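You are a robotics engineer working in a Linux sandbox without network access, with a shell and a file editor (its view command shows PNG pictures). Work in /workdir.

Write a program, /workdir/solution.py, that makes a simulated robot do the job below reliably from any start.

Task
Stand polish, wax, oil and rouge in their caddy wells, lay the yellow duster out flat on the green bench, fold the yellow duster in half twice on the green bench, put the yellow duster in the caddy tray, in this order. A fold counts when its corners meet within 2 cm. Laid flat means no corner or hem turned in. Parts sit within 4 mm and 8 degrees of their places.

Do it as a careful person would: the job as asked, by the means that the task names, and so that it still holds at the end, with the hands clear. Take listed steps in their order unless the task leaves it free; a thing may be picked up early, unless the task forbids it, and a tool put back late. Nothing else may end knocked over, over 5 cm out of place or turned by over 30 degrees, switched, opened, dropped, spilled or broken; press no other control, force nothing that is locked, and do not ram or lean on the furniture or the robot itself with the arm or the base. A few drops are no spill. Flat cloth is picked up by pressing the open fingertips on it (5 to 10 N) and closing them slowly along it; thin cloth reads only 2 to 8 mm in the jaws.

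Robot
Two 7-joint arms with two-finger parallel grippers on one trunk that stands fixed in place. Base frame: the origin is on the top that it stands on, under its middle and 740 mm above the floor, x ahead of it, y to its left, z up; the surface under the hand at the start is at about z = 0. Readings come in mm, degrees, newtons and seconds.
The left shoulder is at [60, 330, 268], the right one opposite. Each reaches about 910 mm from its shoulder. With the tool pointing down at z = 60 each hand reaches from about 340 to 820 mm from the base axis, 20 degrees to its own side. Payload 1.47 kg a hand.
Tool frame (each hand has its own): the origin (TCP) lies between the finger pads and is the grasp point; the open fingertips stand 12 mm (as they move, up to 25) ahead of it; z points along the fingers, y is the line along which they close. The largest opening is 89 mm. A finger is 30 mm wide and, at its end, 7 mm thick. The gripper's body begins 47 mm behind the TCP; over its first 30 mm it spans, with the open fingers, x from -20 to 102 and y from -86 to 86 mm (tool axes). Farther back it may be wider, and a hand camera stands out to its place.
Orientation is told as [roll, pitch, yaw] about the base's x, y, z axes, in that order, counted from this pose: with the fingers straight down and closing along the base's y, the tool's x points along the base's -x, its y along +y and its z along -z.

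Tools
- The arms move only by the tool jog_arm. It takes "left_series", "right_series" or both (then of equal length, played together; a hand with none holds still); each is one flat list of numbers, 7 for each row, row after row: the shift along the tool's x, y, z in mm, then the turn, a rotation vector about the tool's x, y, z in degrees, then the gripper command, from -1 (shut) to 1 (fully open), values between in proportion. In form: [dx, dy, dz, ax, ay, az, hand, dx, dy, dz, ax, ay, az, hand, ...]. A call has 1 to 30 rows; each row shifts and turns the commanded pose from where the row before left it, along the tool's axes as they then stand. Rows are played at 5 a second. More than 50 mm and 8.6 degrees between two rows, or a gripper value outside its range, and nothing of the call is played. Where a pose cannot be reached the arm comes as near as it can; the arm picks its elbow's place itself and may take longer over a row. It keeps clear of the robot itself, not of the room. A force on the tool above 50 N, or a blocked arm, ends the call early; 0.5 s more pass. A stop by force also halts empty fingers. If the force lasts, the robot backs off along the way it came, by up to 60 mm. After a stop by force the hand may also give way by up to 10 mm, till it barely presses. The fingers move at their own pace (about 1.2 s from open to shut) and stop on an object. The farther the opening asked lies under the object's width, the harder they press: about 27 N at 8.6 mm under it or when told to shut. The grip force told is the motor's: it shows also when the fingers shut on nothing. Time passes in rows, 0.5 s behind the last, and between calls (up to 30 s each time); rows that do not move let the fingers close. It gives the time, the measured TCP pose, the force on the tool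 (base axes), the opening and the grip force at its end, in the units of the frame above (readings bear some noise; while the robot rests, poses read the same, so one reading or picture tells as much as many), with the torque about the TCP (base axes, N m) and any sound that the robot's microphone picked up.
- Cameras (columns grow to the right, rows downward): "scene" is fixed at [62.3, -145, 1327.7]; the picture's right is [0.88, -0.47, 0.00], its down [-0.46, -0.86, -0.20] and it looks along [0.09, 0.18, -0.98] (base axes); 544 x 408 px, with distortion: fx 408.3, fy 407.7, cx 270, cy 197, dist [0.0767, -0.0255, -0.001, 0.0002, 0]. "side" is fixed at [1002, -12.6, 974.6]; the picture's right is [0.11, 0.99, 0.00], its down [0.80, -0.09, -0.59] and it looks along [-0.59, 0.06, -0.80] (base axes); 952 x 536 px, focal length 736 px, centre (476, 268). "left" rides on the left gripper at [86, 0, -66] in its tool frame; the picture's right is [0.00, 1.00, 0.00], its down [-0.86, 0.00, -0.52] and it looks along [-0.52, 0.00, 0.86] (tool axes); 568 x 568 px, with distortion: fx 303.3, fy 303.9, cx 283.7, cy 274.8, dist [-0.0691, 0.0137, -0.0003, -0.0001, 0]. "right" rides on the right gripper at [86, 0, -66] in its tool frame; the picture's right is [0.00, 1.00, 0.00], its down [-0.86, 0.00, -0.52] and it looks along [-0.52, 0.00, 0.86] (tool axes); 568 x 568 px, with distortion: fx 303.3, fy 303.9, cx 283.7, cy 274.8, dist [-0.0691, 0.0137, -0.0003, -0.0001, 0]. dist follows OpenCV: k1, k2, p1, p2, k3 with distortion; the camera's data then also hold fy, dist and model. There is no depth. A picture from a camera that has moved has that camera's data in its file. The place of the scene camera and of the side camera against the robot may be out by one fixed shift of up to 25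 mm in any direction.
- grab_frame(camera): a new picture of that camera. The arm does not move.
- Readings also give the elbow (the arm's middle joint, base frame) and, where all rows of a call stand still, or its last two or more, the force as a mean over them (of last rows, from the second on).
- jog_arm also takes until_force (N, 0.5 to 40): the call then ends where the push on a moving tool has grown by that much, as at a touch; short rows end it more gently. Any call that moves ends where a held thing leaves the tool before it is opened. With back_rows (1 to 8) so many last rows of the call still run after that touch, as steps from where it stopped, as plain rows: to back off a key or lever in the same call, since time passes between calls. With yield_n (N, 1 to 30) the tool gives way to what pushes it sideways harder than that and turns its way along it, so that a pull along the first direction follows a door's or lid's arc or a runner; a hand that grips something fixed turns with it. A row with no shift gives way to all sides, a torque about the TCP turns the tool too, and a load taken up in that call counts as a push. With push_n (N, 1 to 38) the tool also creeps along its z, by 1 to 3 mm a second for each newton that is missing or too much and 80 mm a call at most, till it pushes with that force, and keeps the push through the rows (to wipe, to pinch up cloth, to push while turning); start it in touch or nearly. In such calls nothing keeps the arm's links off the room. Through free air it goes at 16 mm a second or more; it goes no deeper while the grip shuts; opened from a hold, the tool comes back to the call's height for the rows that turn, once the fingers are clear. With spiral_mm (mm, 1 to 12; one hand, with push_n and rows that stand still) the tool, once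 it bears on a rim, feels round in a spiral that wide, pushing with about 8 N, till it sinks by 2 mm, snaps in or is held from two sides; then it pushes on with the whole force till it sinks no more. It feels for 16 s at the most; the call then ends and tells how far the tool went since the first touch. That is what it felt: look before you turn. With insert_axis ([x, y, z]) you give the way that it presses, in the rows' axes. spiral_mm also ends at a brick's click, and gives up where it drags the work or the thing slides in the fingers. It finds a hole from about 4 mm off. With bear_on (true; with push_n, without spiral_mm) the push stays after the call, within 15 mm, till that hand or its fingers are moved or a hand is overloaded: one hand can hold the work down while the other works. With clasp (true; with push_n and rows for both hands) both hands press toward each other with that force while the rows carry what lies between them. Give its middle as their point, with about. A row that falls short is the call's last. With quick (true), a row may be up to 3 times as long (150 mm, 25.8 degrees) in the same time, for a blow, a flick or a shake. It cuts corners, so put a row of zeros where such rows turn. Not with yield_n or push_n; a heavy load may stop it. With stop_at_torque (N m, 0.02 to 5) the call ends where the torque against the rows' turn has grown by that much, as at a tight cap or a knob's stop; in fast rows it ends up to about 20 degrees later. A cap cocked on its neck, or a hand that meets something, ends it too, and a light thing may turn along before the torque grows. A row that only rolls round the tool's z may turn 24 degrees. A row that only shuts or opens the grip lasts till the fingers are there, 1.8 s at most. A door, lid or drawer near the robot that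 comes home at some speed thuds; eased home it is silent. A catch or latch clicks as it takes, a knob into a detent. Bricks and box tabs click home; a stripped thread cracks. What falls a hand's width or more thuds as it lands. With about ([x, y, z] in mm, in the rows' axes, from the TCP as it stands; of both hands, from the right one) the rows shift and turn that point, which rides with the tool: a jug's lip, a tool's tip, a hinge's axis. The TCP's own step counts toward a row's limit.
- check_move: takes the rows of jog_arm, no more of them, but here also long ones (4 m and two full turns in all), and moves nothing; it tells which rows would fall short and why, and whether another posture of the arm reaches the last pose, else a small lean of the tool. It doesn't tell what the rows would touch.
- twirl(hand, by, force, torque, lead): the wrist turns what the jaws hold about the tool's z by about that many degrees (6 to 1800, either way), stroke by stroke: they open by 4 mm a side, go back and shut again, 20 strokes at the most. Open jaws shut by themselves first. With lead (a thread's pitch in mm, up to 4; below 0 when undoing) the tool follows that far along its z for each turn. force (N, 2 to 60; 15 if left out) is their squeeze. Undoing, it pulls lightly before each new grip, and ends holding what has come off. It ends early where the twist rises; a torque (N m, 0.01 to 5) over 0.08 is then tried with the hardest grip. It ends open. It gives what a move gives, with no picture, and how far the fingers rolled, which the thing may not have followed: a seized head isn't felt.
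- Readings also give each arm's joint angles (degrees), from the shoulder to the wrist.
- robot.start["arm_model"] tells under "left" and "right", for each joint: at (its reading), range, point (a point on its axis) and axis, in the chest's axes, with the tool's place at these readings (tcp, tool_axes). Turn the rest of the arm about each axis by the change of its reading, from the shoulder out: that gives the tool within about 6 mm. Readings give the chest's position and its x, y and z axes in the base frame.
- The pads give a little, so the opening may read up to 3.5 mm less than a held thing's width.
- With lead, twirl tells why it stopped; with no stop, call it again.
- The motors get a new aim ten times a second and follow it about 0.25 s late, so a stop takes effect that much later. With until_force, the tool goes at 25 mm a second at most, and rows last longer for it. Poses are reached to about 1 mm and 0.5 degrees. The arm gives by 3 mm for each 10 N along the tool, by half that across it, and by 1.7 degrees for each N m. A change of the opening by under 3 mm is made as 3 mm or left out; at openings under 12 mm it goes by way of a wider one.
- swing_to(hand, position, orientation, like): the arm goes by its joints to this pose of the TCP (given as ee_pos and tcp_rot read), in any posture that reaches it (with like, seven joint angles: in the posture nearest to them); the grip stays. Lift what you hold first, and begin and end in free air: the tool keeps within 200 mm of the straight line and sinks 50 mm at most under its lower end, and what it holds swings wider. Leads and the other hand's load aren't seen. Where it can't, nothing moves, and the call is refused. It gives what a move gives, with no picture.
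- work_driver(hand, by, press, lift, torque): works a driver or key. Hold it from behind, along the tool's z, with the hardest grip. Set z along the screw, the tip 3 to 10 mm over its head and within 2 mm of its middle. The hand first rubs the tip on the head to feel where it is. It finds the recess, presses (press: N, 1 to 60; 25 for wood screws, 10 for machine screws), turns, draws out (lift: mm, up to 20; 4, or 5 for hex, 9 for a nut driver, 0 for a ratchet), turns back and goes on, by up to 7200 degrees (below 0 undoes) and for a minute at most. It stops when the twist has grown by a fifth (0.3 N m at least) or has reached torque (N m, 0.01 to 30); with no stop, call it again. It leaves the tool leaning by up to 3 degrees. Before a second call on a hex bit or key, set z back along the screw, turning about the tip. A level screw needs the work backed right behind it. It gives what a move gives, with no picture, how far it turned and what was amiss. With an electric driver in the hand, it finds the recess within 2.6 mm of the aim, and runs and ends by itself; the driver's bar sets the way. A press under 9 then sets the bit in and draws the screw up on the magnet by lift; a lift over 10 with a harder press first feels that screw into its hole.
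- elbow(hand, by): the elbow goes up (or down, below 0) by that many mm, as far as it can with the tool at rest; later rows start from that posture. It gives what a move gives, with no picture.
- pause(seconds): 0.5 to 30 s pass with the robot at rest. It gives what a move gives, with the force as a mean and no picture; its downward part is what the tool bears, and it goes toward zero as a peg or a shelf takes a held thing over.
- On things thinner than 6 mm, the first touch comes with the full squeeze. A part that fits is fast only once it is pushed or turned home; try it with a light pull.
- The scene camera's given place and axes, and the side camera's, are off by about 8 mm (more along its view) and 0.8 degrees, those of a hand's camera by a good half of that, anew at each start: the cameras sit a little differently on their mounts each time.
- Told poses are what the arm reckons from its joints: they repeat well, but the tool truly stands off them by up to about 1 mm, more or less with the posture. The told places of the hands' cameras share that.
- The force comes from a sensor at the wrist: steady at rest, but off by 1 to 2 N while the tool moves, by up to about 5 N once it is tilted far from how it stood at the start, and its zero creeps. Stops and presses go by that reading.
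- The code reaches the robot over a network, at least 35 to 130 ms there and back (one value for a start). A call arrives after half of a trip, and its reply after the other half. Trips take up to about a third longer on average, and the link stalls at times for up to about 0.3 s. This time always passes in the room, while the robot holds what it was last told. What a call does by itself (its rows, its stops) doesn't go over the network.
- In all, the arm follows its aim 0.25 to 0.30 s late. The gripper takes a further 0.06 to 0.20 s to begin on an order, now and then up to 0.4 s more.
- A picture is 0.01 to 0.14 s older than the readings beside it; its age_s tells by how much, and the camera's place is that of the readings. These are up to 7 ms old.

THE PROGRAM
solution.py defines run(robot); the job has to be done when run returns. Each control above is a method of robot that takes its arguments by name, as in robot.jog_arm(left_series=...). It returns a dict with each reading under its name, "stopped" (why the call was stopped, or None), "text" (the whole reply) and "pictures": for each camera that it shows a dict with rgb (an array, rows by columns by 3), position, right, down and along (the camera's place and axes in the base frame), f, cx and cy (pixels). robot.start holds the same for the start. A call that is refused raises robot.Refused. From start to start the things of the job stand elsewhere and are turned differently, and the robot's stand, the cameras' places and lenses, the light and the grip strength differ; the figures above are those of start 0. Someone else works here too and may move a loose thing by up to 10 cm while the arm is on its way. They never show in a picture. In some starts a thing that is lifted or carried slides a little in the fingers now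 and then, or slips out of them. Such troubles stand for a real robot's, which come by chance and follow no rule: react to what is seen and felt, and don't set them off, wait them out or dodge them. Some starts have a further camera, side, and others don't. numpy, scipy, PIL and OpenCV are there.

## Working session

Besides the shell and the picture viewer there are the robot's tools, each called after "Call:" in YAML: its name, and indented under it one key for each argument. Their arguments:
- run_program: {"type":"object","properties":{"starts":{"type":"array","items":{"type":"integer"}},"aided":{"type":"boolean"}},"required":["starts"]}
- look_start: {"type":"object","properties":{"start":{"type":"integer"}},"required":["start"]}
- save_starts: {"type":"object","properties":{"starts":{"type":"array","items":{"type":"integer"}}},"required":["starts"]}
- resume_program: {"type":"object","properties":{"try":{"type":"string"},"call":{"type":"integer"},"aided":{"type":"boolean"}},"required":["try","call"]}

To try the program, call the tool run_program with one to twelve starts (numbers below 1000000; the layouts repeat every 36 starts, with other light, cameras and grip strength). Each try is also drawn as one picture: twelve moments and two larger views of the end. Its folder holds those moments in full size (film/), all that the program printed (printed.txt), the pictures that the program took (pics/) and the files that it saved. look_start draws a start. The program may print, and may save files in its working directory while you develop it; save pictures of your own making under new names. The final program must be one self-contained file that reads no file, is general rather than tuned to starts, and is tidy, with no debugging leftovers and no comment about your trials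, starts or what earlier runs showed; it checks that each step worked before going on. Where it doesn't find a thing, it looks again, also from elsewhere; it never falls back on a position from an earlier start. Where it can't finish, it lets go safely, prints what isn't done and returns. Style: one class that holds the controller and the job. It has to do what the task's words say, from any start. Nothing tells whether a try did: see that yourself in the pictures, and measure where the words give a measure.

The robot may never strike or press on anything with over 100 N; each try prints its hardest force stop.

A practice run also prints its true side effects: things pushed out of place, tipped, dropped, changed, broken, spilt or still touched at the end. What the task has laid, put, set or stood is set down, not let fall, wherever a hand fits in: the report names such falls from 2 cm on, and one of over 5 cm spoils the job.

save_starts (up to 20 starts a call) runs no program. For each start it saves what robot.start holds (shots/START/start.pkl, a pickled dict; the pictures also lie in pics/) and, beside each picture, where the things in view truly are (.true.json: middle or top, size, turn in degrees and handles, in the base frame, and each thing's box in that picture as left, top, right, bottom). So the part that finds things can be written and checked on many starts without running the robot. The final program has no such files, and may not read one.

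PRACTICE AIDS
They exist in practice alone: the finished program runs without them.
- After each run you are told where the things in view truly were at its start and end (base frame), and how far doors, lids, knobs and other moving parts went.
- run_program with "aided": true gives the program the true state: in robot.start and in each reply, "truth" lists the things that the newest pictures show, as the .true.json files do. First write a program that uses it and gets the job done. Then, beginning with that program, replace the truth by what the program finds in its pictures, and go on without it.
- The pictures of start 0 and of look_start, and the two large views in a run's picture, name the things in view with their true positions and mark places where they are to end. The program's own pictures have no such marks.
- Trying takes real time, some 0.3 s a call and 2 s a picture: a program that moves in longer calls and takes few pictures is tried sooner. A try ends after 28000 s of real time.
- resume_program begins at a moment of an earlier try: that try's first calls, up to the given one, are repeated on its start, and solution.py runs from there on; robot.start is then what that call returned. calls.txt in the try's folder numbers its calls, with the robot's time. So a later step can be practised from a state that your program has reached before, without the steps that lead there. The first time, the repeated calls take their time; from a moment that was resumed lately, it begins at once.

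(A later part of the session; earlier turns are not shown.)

```bash
cd /workdir; cat src/d_parts.py
```

```text
    # ---------------------------------------------------------------- handling the parts

    def leaning(self, point, axes):
        """The left hand's pose, leant as far as is needed to keep the elbow off the wall and the wrist in reach."""
        point = np.asarray(point, float)
        degree = rot(np.cross(UP, unit((point - SHOULDER["left"]) * [1, 1, 0])))
        for _ in range(40):
            if self.elbow_lean("left", point, axes) > ELBOW_LEAN:
                axes = degree @ axes
            elif self.arm_shape("left", point, axes)[2] > REACH[1] - 8:
                axes = degree.T @ axes
        return point, axes

    def look_from(self, eye, target, yaw):
        point, axes = self.viewpoint(eye, target, yaw)
        self.move({"left": [(self.off_wall("left", point, axes), axes, OPEN)], "right": [self.park("right")]})
        self.straighten("left")
        return self.picture()

    def survey(self, wide=False):
        """Pictures of the bench from three sides, or more; finds the caddy in them."""
        self.mark("survey")
        stands = [([400, -60, 420], [380, 180, 30], 90), ([560, 230, 410], [370, 190, 30], 180), ([400, 420, 420], [390, 200, 30], 270)]
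        if wide:
            stands += [([380, 260, 520], [380, 400, 30], 90), ([380, 120, 480], [380, -60, 30], 270), ([350, 150, 480], [420, 120, 30], 30)]
        views = [self.look_from(*stand) for stand in stands]
        for guess in (self.caddy, *map(self.find_caddy, views)):
            if guess is None:
                continue
            caddy, mount, share = self.fit_caddy(views, guess, calibrate=self.caddy is None)
            self.note("caddy", caddy, mount, 100 * share)
            if share > 0.5:
                if self.caddy is None:
                    near = self.look_from(self.on_caddy(caddy, [20, 0], 250), self.on_caddy(caddy, [-80, 0]), 200)
                    self.mount = mount
                    caddy, self.mount, _ = self.fit_caddy([*views, near], caddy, calibrate=True, reaches=(6, 4, 3, 2, 2))
                    self.note("calibrated", caddy, self.mount)
                self.caddy = caddy
                return views
        if not wide:
            return self.survey(True)
        raise Hitch("the caddy is nowhere to be seen")

    def find_parts(self, wanted):
        """Poses of the parts, looking from more sides unless the wanted ones show at once."""
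        for wide in (False, True):
            views = self.survey(wide)
            poses = {name: self.find_part(views, name) for name in PARTS}
            if all(poses[name] is not None for name in wanted):
                break
        return {name: pose for name, pose in poses.items() if pose is not None}

    def in_well(self, name, pose):
        if pose is None:
            return False
        middle = pose[0] + 35 * pose[1][:, 2] - self.on_caddy(self.caddy, WELLS[name], CADDY_FLOOR + 35)
        return np.linalg.norm(middle[:2]) < 8 and abs(middle[2]) < 11 and abs(pose[1][2, 2]) > 0.95

    def obstacles(self, poses):
        """Points on these parts, on the caddy and on the foot of the left arm."""
        pillar = [[*(SHOULDER["left"][:2] + radius * toward(angle)), height]
                  for angle in range(-120, 121, 10) for radius, height in ((68, 10), (55, 50), (55, 90), (55, 130))]
        return np.concatenate([self.on_caddy(self.caddy, self.caddy_edges()[0]), pillar,
                               *(self.surface(name, pose) for name, pose in poses.items())])

    @staticmethod
    def clearance(point, axes, opening, obstacles):
        """The least gap between the points and the hand, on its way in along its z."""
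        x, y, z = ((obstacles - point) @ axes).T
        y = np.abs(y) - opening / 2
        finger = np.max([np.abs(x) - 15, -y, y - 9 - 0.7 * np.maximum(-z, 0), z - FINGERTIP], 0)
        body = np.max([x - 102, -x - np.where(z < -77, 45, 20), y + opening / 2 - 86, z + 47], 0)
        return np.minimum(finger, body).min()

    def grasp(self, name, pose, spin, pitch):
        """Tool pose and width for a grip, spun about the part's axis and pitched away from it."""
        part, (foot, frame) = PARTS[name], pose
        axes = frame @ rot([0, 0, spin]) @ rot([0, pitch, 0]) @ DOWN
        width = 36 if name == "rouge" and spin % 180 else part["width"]
        point = foot + frame[:, 2] * np.interp(abs(pitch), (0, 45), (part["grip"], max(0.53 * part["profile"][-1][0], 32)))
        lowest = (point + (FINGERTIP + 2) * axes[:, 2])[2] - 13 * abs(axes[2, 0]) - (width / 2 + 20) * abs(axes[2, 1])
        back = max(self.surface(name, pose)[:, 2].min() + 2 - lowest, 0) / max(-axes[2, 2], 0.1)
        return point - back * axes[:, 2], axes, width, back

    def plan_grasp(self, name, poses):
        """Spin and pitch of the best grip: along the part if it can be, else so that it can be stood up."""
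        pose, plans = poses[name], []
        others = self.obstacles({other: at for other, at in poses.items() if other != name})
        if pose[1][2, 2] > 0.75:
            choices = [(spin, pitch) for spin in range(0, 360, 90 if name == "rouge" else 10) for pitch in (0, 20, 35, 50)]
        else:
            level = np.degrees(np.arctan2(pose[1][2, 1], pose[1][2, 0]))
            level = 90 * round(level / 90) if name == "rouge" else level
            choices = [(level + (pitch < 0) * 180, pitch) for pitch in (55, 65, 72, 90, 105, 120, -60, -75, -90, -105, -120)]
        for spin, pitch in choices:
            point, axes, width, back = self.grasp(name, pose, spin, pitch)
            roll = abs(self.roll_at("left", point, axes))
            if roll > 168 or back > 24 or not self.can_reach("left", point, axes):
                continue
            gap = min(self.clearance(point, axes, width + 15, others), 3 + self.clearance(point, axes, 200, self.surface(name, pose)),
                      point[2] - 47 * axes[2, 2] + min(102 * axes[2, 0], -20 * axes[2, 0]) - 9)
            regrips = 0 if pitch == 0 and width == PARTS[name]["width"] else 1 if 0 <= pitch < 80 else 2
            tilt = np.linalg.norm(self.split(axes)[0])
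            cost = 30 * regrips + 8 * max(6 - gap, 0) - min(gap, 20) + 0.02 * roll + 0.3 * max(roll - 130, 0) + 0.1 * tilt + self.rng.uniform(0, 2)
            plans.append((cost, spin, pitch, gap))
        self.note("plans", name, sorted(plans)[:2])
        if not plans or min(plans)[3] < self.rng.uniform(-3, 1):
            if pose[1][2, 2] < 0.75:
                self.nudge(name, pose, others)
            raise Hitch(f"there was no room to grip the {name}")
        return min(plans)[1:3]

    def nudge(self, name, pose, others):
        """Draw a lying part away from what hems it in, with the fingertips astride its top."""
        body, tree = self.surface(name, pose), cKDTree(others[:, :2])
        way = max(toward(np.arange(0, 360, 30)).T, key=lambda way: sum(tree.query(body[:, :2] + far * way)[0].min() for far in (6, 14, 24)))
        point, width = np.r_[(pose[0] + 35 * pose[1][:, 2])[:2], body[:, 2].max() + FINGERTIP], max(PARTS[name]["width"] - 18, 4)
        axes = min((tool(heading(pose[1][:, 2]) + turn) for turn in (0, 180)), key=lambda axes: abs(self.roll_at("left", point, axes)))
        self.note("nudge", name, point, way)
        self.go("left", (*self.leaning([*point[:2], 240], axes), width), self.leaning(point + 12 * UP, axes))
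        self.go("left", (self.pos("left") - 36 * UP,), step=3, until_force=3)
        self.go("left", (self.pos("left") + [*(28 * way), 0],), (None, None, None, 2), step=4, push_n=4)
        self.go("left", (self.pos("left") + 15 * UP,), step=4, yield_n=30)

    def take(self, name, poses):
        """Grip the part; returns how it lies in the hand: its foot in the tool's frame and the pitch."""
        spin, pitch = self.plan_grasp(name, poses)
        point, axes, width, _ = self.grasp(name, poses[name], spin, pitch)
        hover = point - 75 * axes[:, 2]
        self.go("left", (*self.leaning([*hover[:2], 240], axes), OPEN))
        self.straighten("left")
        self.go("left", self.leaning(hover, axes))
        self.mark(name + "_hover")
        view = self.picture()
        tilt = 0.1 if poses[name][1][2, 2] > 0.999 else 3
        pose = self.fit_part([view], name, poses[name], (10, 10, 1.5, tilt, tilt, 10), (16, 10, 6, 4, 3))
        share = self.match([view], name, pose, 3)
        self.note("hover", name, pose[0], 100 * pose[1][:, 2], 100 * share)
        if share < 0.4 or np.linalg.norm(pose[0] - poses[name][0]) > 14:
            raise Hitch(f"the {name} is no longer where it was")
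        point, axes, width, _ = self.grasp(name, pose, spin, pitch)
        sweep = np.array([[[x, side * y, FINGERTIP] for x in range(-18, 19, 4)] for y in width / 2 + np.arange(4, 23, 3) for side in (1, -1)])
        colours = self.sample(view["image"], self.project(view, point + sweep @ axes.T))
        self.note("cloth under fingers", int(np.sum((self.yellowness(colours) > 0.5) & (colours[..., 1] > 65))))
        if np.sum((self.yellowness(colours) > 0.5) & (colours[..., 1] > 65)) > 2 and self.tug_duster(point[:2], poses):
            raise Hitch(f"the duster lay against the {name}")
        self.go("left", (None, None, width + 15, 2), self.leaning(point - 45 * axes[:, 2], axes), step=20)
        if self.go("left", (point, axes), step=5, until_force=6):
            raise Hitch(f"the hand met something on its way to the {name}")
        self.go("left", (None, None, width - 8, 4), (None, None, None, 2))
        self.note("gripped", name, self.opening("left"), self.pos("left"), self.force("left"))
        if not -5 < self.opening("left") - width < 3:
            raise Hitch(f"the {name} is not square in the jaws")
        return (pose[0] - self.pos("left")) @ self.ori("left") * [1, 0, 1], pitch, width

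    def tug_duster(self, place, poses):
        """Pull the duster a little away from this place; False if there is nowhere to take hold of it."""
        self.mark("tug")
        view = self.look_from([max(place[0], 380), place[1] - 20, 420], [*(place - [0, 50]), 0], 180)
        ring = self.outline(view, 8)
        if ring is None or np.linalg.norm(ring - place, axis=1).min() > 60:
            return False
        obstacles = self.obstacles(poses)
        inner = ring + 18 * across(unit(np.roll(ring, -5, 0) - np.roll(ring, 5, 0)))
        for grip in sorted(inner[::6], key=lambda grip: np.linalg.norm(grip - place)):
            point = np.array([*grip, FINGERTIP])
            for yaw in (90, 135, 180, 225):
                if self.can_reach("left", point, tool(yaw)) and self.clearance(point, tool(yaw), BITE, obstacles) > 12:
                    end = np.clip(grip + 110 * unit(unit(grip - place) - [0, 1]), [250, -250], [500, np.inf])
                    self.pinch({"left": (grip, yaw)}, BITE)
                    self.go("left", ([*end, 60],), (None, None, BITE + 10, 3), ([*end, 180],), step=20)
                    return True
        return False

    def check_part(self, view, name, hold):
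        """How the part lies in the hand by now."""
        foot, pitch, width = hold
        if abs(self.opening("left") - width) > 5.5:
            raise Hitch(f"the {name} has left the hand")
        point, axes = self.pos("left"), self.ori("left")
        spin = 0 if width == PARTS[name]["width"] else 90
        start = point + axes @ foot, axes @ DOWN @ rot([0, -pitch, 0]) @ rot([0, 0, spin])
        pose = self.fit_part([view], name, start, (4, 0.7, 8, 0.7, 8, 0.7), (24, 14, 8, 5, 4), axes)
        share, top = self.match([view], name, pose, 4), pose[1][:, 2] @ axes
        seen = (pose[0] - point) @ axes * [1, 0, 1], np.degrees(np.arctan2(top[0], -top[2])), width
        self.note("in hand", name, "was", hold, "seen", seen, 100 * share)
        if share < 0.4:
            return hold
        slid = np.linalg.norm(seen[0] - foot) > 3 or abs(seen[1] - pitch) > 3
        return seen if slid else ((foot + seen[0]) / 2, pitch, width)

    def lift_over(self, name, poses, place, axes):
        """Take what the hand holds to this place, no higher than the way asks for."""
        point, now = self.pos("left"), self.ori("left")
        points = self.obstacles({other: at for other, at in poses.items() if other != name})
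        way = np.linspace(point[:2], place, 40)
        aside = np.linalg.norm(points[:, None, :2] - way, axis=2).min(1)
        reach = np.linalg.norm(self.surface(name, poses[name])[:, :2] - point[:2], axis=1).max()
        hang = point[2] - self.surface(name, poses[name])[:, 2].min()
        tops = points[:, 2] + np.where(aside < reach + 15, hang, np.where(aside < 70, FINGERTIP + 8, 0))
        height = max(CADDY_TOP + hang, tops[aside < 135].max(initial=0), point[2]) + 16
        self.go("left", (point + 14 * UP,), self.leaning([*point[:2], height], now), self.leaning([*place, height], axes), step=25)
        self.straighten("left")

    def release(self, width):
        """Open the jaws and draw the hand off what it has set down."""
        point, axes = self.pos("left"), self.ori("left")
        clear = point - 50 * axes[:, 2] + 8 * UP
        self.go("left", (None, None, min(width + 16, OPEN), 4), (point + 8 * UP,), self.leaning(clear, axes), self.leaning(clear + 40 * UP, axes), step=20)
        yaw = self.split(axes)[1]
        self.go("left", (*self.leaning([max(clear[0], 340), clear[1], 260], tool(yaw)), OPEN))

    def seat(self, name, poses, hold):
        """Stand the part in its well."""
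        self.lift_over(name, poses, self.on_caddy(self.caddy, WELLS[name] + [80, 0])[:2], tool(270 + self.caddy[2]))

        def over_well(height):
            axes = tool(270 + self.caddy[2]) @ rot([0, hold[1], 0])
            return self.on_caddy(self.caddy, WELLS[name], height) - axes @ hold[0], axes

        point, axes = over_well(CADDY_TOP + 17)
        self.go("left", ([*self.pos("left")[:2], point[2]], axes), (point, axes), (None, None, None, 2), step=25)
        self.mark(name + "_held")
        view = self.picture()
        hold = self.check_part(view, name, hold)
        caddy, _, share = self.fit_caddy([view], self.caddy, reaches=(18, 10, 6, 4, 4), turn=0.3)
        self.note("well", self.on_caddy(caddy, WELLS[name]), "was", self.on_caddy(self.caddy, WELLS[name]), 100 * share)
        if share < 0.35:
            raise Hitch("the caddy is no longer where it was")
        self.caddy = caddy
        self.go("left", over_well(CADDY_TOP + 7), step=10)
        self.go("left", over_well(CADDY_FLOOR - 8), step=4, until_force=4)

        def depth():
            return CADDY_TOP - (self.pos("left") + self.ori("left") @ hold[0])[2]

        self.note("down", name, depth(), self.force("left"))
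        for spiral in (4, 7):
            if depth() < 20:
                self.go("left", (None, None, None, 3), push_n=8, spiral_mm=spiral)
                self.note("spiral", name, depth(), self.force("left"))
        if depth() < 12:
            raise Hitch(f"the {name} does not go into its well")
        self.release(hold[2])

    def set_in_tray(self, name, poses, hold):
        """Stand the part in the tray, or lay it there so that the next grip can stand it up."""
        def stance():
            pitch = hold[1]
            axes = tool(self.caddy[2] + (90 if standing or pitch > 0 else 270)) @ rot([0, pitch - (0 if standing else 90 * np.sign(pitch)), 0])
            bottom = self.surface(name, (axes @ hold[0], axes @ DOWN @ rot([0, -pitch, 0]) @ rot([0, 0, spin])))[:, 2].min()
            return np.array([*place, CADDY_FLOOR - bottom]), axes

        standing, spin = -15 < hold[1] < 80, 0 if hold[2] == PARTS[name]["width"] else 90
        others = self.obstacles({other: at for other, at in poses.items() if other != name})
        places = self.on_caddy(self.caddy, TRAY + np.outer([10, 45, -20], [1, 0]) + [0, -45 if standing else 35])[:, :2]
        place = max(places, key=lambda place: min(np.linalg.norm(others[:, :2] - place, axis=1).min(), 55))
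        point, axes = stance()
        turn = self.split(axes)[1] - self.split(self.ori("left"))[1]
        self.lift_over(name, poses, place, rot([0, 0, turn]) @ self.ori("left"))
        self.go("left", (point + 45 * UP, axes), (None, None, None, 2), step=20)
        self.mark(name + "_tray")
        hold = self.check_part(self.picture(), name, hold)
        point, axes = stance()
        self.go("left", (point + 14 * UP, axes), step=15)
        self.go("left", (point - 14 * UP,), step=3, until_force=3)
        self.note("tray", name, self.pos("left") - point, self.force("left"))
        self.release(hold[2])

    def back_off(self):
        """Put down in the tray whatever part the left hand has, and raise the hand."""
        width = self.opening("left")
        if width > self.grip["left"] + 3 and self.pos("left")[2] > 85:
            place = self.on_caddy(self.caddy, TRAY)[:2]
            height = max(self.pos("left")[2], 125)
            self.go("left", self.leaning([*self.pos("left")[:2], height], self.ori("left")), ([*place, height],), step=25)
            self.go("left", ([*place, CADDY_FLOOR + FINGERTIP],), step=4, until_force=3)
        self.release(width if width > self.grip["left"] + 3 else self.grip["left"] - 16)

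    def fill_wells(self):
        """Stand the parts in their wells, in order; returns those that are not there in the end."""
        tries = dict.fromkeys(PARTS, 0)
        while True:
            hopeful = [name for name in PARTS if tries[name] < 12]
            poses = self.poses = self.find_parts(hopeful)
            missing = [name for name in PARTS if not self.in_well(name, poses.get(name))]
            name = next((name for name in missing if name in hopeful), None)
            if name is None:
                return missing
            tries[name] += 1
            if name not in poses:
                tries[name] += 4
                continue
            try:
                hold = self.take(name, poses)
                if hold[1] == 0 and hold[2] == PARTS[name]["width"]:
                    self.seat(name, poses, hold)
                else:
                    self.set_in_tray(name, poses, hold)
            except Hitch as hitch:
                self.note("HITCH", hitch)
                self.persist(self.back_off)
```

```bash
cd /workdir; ls; ls src; wc -l src/*; cat build.sh
```

```text
build.sh
dev
exp
pics
runs
shots
solution.py
src
start0
viz
a_head.py
b_motion.py
c2_parts.py
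c_vision.py
d_parts.py
dev.py
e_cloth.py
f_run.py
x1.py
x2.py
x3.py
x4.py
x5.py
x6.py
x7.py
x8.py
xb.py
xn.py
xo.py
xr.py
xs.py
    93 src/a_head.py
   198 src/b_motion.py
   143 src/c2_parts.py
   247 src/c_vision.py
   303 src/d_parts.py
    33 src/dev.py
   524 src/e_cloth.py
     5 src/f_run.py
    27 src/x1.py
    42 src/x2.py
    89 src/x3.py
    30 src/x4.py
    28 src/x5.py
    11 src/x6.py
    34 src/x7.py
    11 src/x8.py
    34 src/xb.py
    24 src/xn.py
     8 src/xo.py
    17 src/xr.py
     1 src/xs.py
  1902 total
#!/bin/bash
cd /workdir; out=""; for p in "$@"; do out="$out src/$p.py"; done; cat $out > solution.py; python3 -c "import ast;ast.parse(open('/workdir/solution.py').read())"
```

```bash
cd /workdir; cat src/a_head.py src/b_motion.py
```

```text
"""Fill the polishing caddy, then spread the duster, fold it twice and lay it in the tray.

Lengths are in mm and angles in degrees, in the robot's base frame.
"""
import re

import cv2
import numpy as np
from scipy.spatial import cKDTree
from scipy.spatial.transform import Rotation

HANDS = ("left", "right")
SIDE_OF = {"left": 1, "right": -1}
SHOULDER = {"left": np.array([60.0, 330.0, 268.0]), "right": np.array([60.0, -330.0, 268.0])}
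UPPER_ARM, FOREARM, WRIST_BACK, WRIST_ASIDE = 297.7, 351.2, 247.0, 76.0
REACH = 120.0, 636.0        # from the shoulder to the wrist
ELBOW_LEAN = 120.0          # an upper arm that leans farther back comes near the wall
USUAL_JOINTS = [0, -35, 0, 130, 0, 80, 0]
OPEN = 88.7
FINGERTIP = 25.0            # ahead of the TCP, with the jaws nearly shut
CAMERA = np.array([86.0, 0.0, -66.0])
FINGER_ROW = 340            # the hand camera sees its own fingers below this row
DOWN = np.diag([-1.0, 1.0, -1.0])
UP = np.array([0.0, 0.0, 1.0])

# The caddy in its own frame: the wells lie along y at the low end of x.
CADDY_HALF, CADDY_TOP, CADDY_FLOOR = np.array([142.0, 112.0]), 41.0, 14.0
TRAY, TRAY_HALF = np.array([29.0, 0.0]), np.array([107.0, 106.0])
WELLS = {name: np.array([-109.0, y]) for name, y in (("polish", -85), ("wax", -23), ("oil", 29), ("rouge", 84))}

# Each part by its width in the jaws, the height of the grip over its foot, the paints that it is known
# by with their heights, and its profile from the foot up: (height, radius, paint up to there).
PLAIN, BLUE, RED, GREEN, ORANGE, BLACK, WHITE, BRIGHT = range(8)
PARTS = {
    "polish": dict(width=38, grip=57, keys=[(BLUE, 46), (RED, 91)], profile=[
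        (0, 19, PLAIN), (27, 19, PLAIN), (66, 19, BLUE), (80, 9, PLAIN), (84, 11, PLAIN), (95, 11, RED), (95, 0, RED)]),
    "wax": dict(width=48, grip=52, keys=[(GREEN, 49)], lying=[(BRIGHT, 31), (GREEN, 49)], profile=[
        (0, 23.7, PLAIN), (18, 23.7, PLAIN), (43.5, 23.7, WHITE), (44, 24.2, GREEN), (50, 24.2, GREEN), (50, 0, GREEN)]),
    "oil": dict(width=20, grip=55, keys=[(ORANGE, 41), (BLACK, 64)], profile=[
        (0, 10, PLAIN), (30, 10, WHITE), (52, 10, ORANGE), (58, 10, PLAIN), (66, 5.5, BLACK), (73, 5.5, BLACK),
        (74, 2.8, PLAIN), (88, 1.6, PLAIN), (88, 0, PLAIN)]),
    "rouge": dict(width=24, grip=61, keys=[(RED, 35)], profile=[
        (0, 11, RED), (1, 11.8, RED), (69, 11.8, RED), (70, 11, RED), (70, 0, RED)]),
}
BENCH_COLOUR = np.array([60.0, 88.0, 76.0])

DUSTER = 330.0              # length of a hem
BITE = 44.0                 # opening from which cloth is pinched
SAFE_LENGTH = 235.0         # so much of the duster on the bench holds what hangs over the edge
OVERHANG = 41.0             # so far a corner reaches over the bench's edge to be taken by its faces
MAP_X, MAP_Y = (100, 700), (-480, 560)


class Hitch(Exception):
    """A step did not go as planned and has to be tried again."""


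def rot(vector):
    return Rotation.from_rotvec(np.asarray(vector, float), degrees=True).as_matrix()


def unit(vector):
    vector = np.asarray(vector, float)
    return vector / np.maximum(np.linalg.norm(vector, axis=-1, keepdims=True), 1e-9)


def heading(vector):
    return np.degrees(np.arctan2(vector[1], vector[0]))


def toward(angle):
    return np.array([np.cos(np.radians(angle)), np.sin(np.radians(angle))])


def across(vector):
    """The plane vector turned a quarter turn to the left."""
    return np.asarray(vector) @ [[0.0, 1.0], [-1.0, 0.0]]


def ramp(value, low, high):
    return np.clip((value - low) / (high - low), 0, 1)


def fingertip(width):
    """How far the fingertips stand ahead of the TCP at this opening."""
    return FINGERTIP * np.sqrt(1 - (width / 101) ** 2)


def tool(yaw, lean=(0.0, 0.0)):
    """Fingers down, the camera facing yaw; lean swings the fingertips toward +x and +y."""
    return rot([lean[1], -lean[0], 0]) @ rot([0, 0, yaw]) @ DOWN


class CaddyJob:
    """The controller of both arms and the job that they do."""

    def __init__(self, robot):
        self.robot = robot
        self.now = dict(robot.start)
        self.grip = {hand: OPEN for hand in HANDS}
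        self.mount = np.zeros(6)        # shift and turn of the left camera from its told place
        self.balance = {}               # each camera's gains that give the bench its known colour
        self.meshes = {name: self.mesh(name) for name in PARTS}
        self.caddy = None               # x, y and turn
        self.poses = {}                 # of the parts, as last seen
        self.brink = None               # x of the bench's far edge
        self.board_edge = None          # y up to which the bench is clear
        self.spot = None                # middle of the place for the spread duster
        self.rounds = 70                # tries left for spreading it
        self.overboard = False          # whether it may hang over the bench's edge
        self.rng = np.random.default_rng(0)

    # ---------------------------------------------------------------- arms

    def call(self, name, **arguments):
        try:
            reply = getattr(self.robot, name)(**arguments)
        except self.robot.Refused as refusal:
            raise Hitch(f"{name} was refused: {refusal}") from None
        self.now.update(reply)
        return reply

    def persist(self, step, *arguments, tries=3):
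        """Do a step, beginning it anew after a hitch."""
        for _ in range(tries - 1):
            try:
                return step(*arguments)
            except Hitch as hitch:
                self.note("AGAIN", step.__name__, hitch)
                continue
        return step(*arguments)

    def pos(self, hand):
        return np.array(self.now[hand + "_ee_pos"], float)

    def ori(self, hand):
        return Rotation.from_euler("xyz", self.now[hand + "_tcp_rot"], degrees=True).as_matrix() @ DOWN

    def force(self, hand):
        return np.array(self.now[hand + "_wrist_force"], float)

    def opening(self, hand):
        return self.now[hand + "_opening"]

    def has_cloth(self, hand):
        return self.grip[hand] == 0 and 1 < self.opening(hand) < 20

    @staticmethod
    def split(axes):
        """An orientation as the swing of the fingers out of the vertical and the yaw."""
        pivot = np.cross(axes[:, 2], UP)
        swing = unit(pivot) * np.degrees(np.arctan2(np.linalg.norm(pivot), -axes[2, 2]))
        return swing, heading((rot(-swing) @ axes @ DOWN)[:, 0])

    @staticmethod
    def arm_shape(hand, point, axes):
        """Azimuth of the arm's plane, angle of the upper arm in it, and distance to the wrist."""
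        wrist = point - WRIST_BACK * axes[:, 2] - SHOULDER[hand]
        out = unit(wrist * [1, 1, 0])
        wrist = wrist + WRIST_ASIDE * unit(np.cross(axes[:, 2], np.cross(out, UP)))
        reach = np.linalg.norm(wrist)
        bend = np.arccos(np.clip((UPPER_ARM**2 + reach**2 - FOREARM**2) / (2 * UPPER_ARM * reach), -1, 1))
        return heading(out), np.degrees(bend + np.arctan2(wrist[2], wrist @ out)), reach

    def elbow_lean(self, hand, point, axes):
        """How far back the upper arm may lean; the arm does not always turn fully to the side."""
        wrist = point - WRIST_BACK * axes[:, 2]
        return self.arm_shape(hand, point - [0, 0.4 * (wrist[1] - SHOULDER[hand][1]), 0], axes)[1]

    def can_reach(self, hand, point, axes):
        point = np.asarray(point, float)
        return self.elbow_lean(hand, point, axes) < ELBOW_LEAN + 3 and REACH[0] < self.arm_shape(hand, point, axes)[2] < REACH[1]

    def off_wall(self, hand, point, axes):
        """The point, moved out from the shoulder until the elbow keeps clear of the wall."""
        point = np.array(point, float)
        out = unit((point - SHOULDER[hand]) * [1, 0.4, 0])
        while self.elbow_lean(hand, point, axes) > ELBOW_LEAN:
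            point += 2 * out
        return point

    def roll_at(self, hand, point, axes):
        """About what the last joint reads at this pose."""
        turn = self.split(axes)[1] - self.arm_shape(hand, point, axes)[0]
        return SIDE_OF[hand] * (turn % 360 - 180)

    def leg(self, hand, start, end):
        """The poses between two poses, as a function of the share of the way gone."""
        (swing0, yaw0), (swing1, yaw1) = self.split(start[1]), self.split(end[1])
        rolls = [SIDE_OF[hand] * self.roll_at(hand, *pose) for pose in (start, end)]
        if np.allclose(start[0], self.pos(hand)):
            rolls[0] += 360 * round((SIDE_OF[hand] * self.now[hand + "_joint angles"][6] - rolls[0]) / 360) * (abs(rolls[0]) > 120)
        azimuth, most = self.arm_shape(hand, *start)[0], max(155, *np.abs(rolls))
        turn = rolls[1] - rolls[0] + self.arm_shape(hand, *end)[0] - azimuth
        slack = [np.linalg.norm(self.off_wall(hand, *pose) - pose[0]) for pose in (start, end)]

        def pose_at(share):
            point, swing = start[0] + share * (end[0] - start[0]), rot(swing0 + share * (swing1 - swing0))
            roll = rolls[0] + share * turn - self.arm_shape(hand, point, swing @ DOWN)[0] + azimuth
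            axes = swing @ rot([0, 0, yaw0 + share * turn + np.clip(roll, -most, most) - roll]) @ DOWN
            push = self.off_wall(hand, point, axes) - point
            needed = np.linalg.norm(push) - np.interp(share, (0, 1), slack)
            return point + unit(push) * max(needed, 0), axes

        return pose_at, np.linalg.norm(end[0] - start[0]), np.hypot(turn, np.linalg.norm(swing1 - swing0))

    def rows_for(self, paths, step):
        """Rows for jog_arm, the waypoint that each leads to, and where they end.

        A path is a list of (point, axes, opening, least number of rows); None keeps what there is.
        """
        state = {hand: (self.pos(hand), self.ori(hand), self.grip[hand]) for hand in paths}
        rows, leads = {hand: [] for hand in paths}, []
        for index, stage in enumerate(zip(*paths.values())):
            legs, count = {}, 1
            for hand, waypoint in zip(paths, stage):
                *goal, least = (*waypoint, None, None, None)[:4]
                goal = [old if new is None else np.asarray(new, float) for old, new in zip(state[hand], goal)]
                pose_at, length, angle = self.leg(hand, state[hand][:2], goal[:2])
                count = max(count, least or 1, int(np.ceil(length / step)), int(np.ceil(angle / 7.5)))
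                legs[hand] = pose_at, state[hand][2] if least else goal[2], goal[2]
                state[hand] = goal
            while True:
                shares = np.linspace(0, 1, count + 1)
                poses = {hand: [pose_at(share) for share in shares] for hand, (pose_at, _, _) in legs.items()}
                if all(np.linalg.norm(b[0] - a[0]) < 49 and np.trace(a[1].T @ b[1]) > 1 + 2 * np.cos(np.radians(8.4))
                       for way in poses.values() for a, b in zip(way, way[1:])):
                    break
                count += 1
            leads += [index] * count
            for hand, way in poses.items():
                for (p0, r0), (p1, r1), width in zip(way, way[1:], np.interp(shares[1:], (0, 1), legs[hand][1:])):
                    turn = Rotation.from_matrix(r0.T @ r1).as_rotvec(degrees=True)
                    rows[hand].append([*(r0.T @ (p1 - p0)), *turn, np.clip(2 * width / OPEN - 1, -1, 1)])
        return rows, leads, state

    def move(self, paths, step=40.0, **options):
        """Play the paths together. With options, returns why the call stopped, if it did."""
        rows, leads, ends = self.rows_for(paths, step)
        for first in range(0, len(leads), 30):
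            series = {hand + "_series": np.ravel(rows[hand][first:first + 30]).tolist() for hand in paths}
            stopped = self.call("jog_arm", **series, **options)["stopped"]
            if stopped:
                break
        if stopped and "left the tool" in stopped:
            # Cloth that only settles in the jaws is told of in the same words.
            pinching = [hand for hand in paths if self.grip[hand] == 0]
            if not pinching or not all(map(self.has_cloth, pinching)):
                raise Hitch(stopped)
            row = re.search(r"row (\d+)", stopped)
            index = leads[min(first + (int(row[1]) - 1 if row else 30), len(leads) - 1)]
            self.note("settled", stopped[:40], [self.opening(hand) for hand in paths])
            return self.move({hand: path[index:] for hand, path in paths.items()}, step, **options)
        if stopped and (not options or "limit" in stopped or "blocked" in stopped):
            raise Hitch(stopped)
        for hand, (point, _, width) in ends.items():
            self.grip[hand] = float(width)
            if not options and np.linalg.norm(self.pos(hand) - point) > 12:
                raise Hitch(f"the {hand} hand fell short")
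        return stopped

    def go(self, hand, *waypoints, **options):
        return self.move({hand: waypoints}, **options)

    def straighten(self, hand):
        """Bring the elbow back over the line from the shoulder to the wrist."""
        azimuth = self.arm_shape(hand, self.pos(hand), self.ori(hand))[0]
        if abs(self.now[hand + "_joint angles"][0] + SIDE_OF[hand] * azimuth) > 30:
            self.call("elbow", hand=hand, by=150)

    def untangle(self, hand):
        """Swing an arm whose shoulder or wrist has turned over back into its usual posture."""
        joints = self.now[hand + "_joint angles"]
        if abs(joints[2]) > 95 or abs(joints[4]) > 110 or joints[5] < 0:
            self.note("untangle", hand, joints)
            self.go(hand, ([*self.pos(hand)[:2], max(self.pos(hand)[2], 300)],), yield_n=30)
            self.call("swing_to", hand=hand, position=self.park(hand)[0], orientation=[0, 0, 180], like=USUAL_JOINTS)

    @staticmethod
    def viewpoint(eye, target, yaw):
        """Tool pose that puts the camera at eye, the part of its picture above the fingers on target."""
        along = unit(np.subtract(target, eye))
        right = np.r_[across(toward(yaw)), 0]
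        right = unit(right - along * (right @ along))
        axes = np.column_stack([np.cross(right, along), right, along]) @ rot([0, 12, 0])
        return eye - axes @ CAMERA, axes

    def park(self, hand):
        point = [370, 330, 300] if hand == "left" else [370, -430, 260]
        return point, tool(180), OPEN
```

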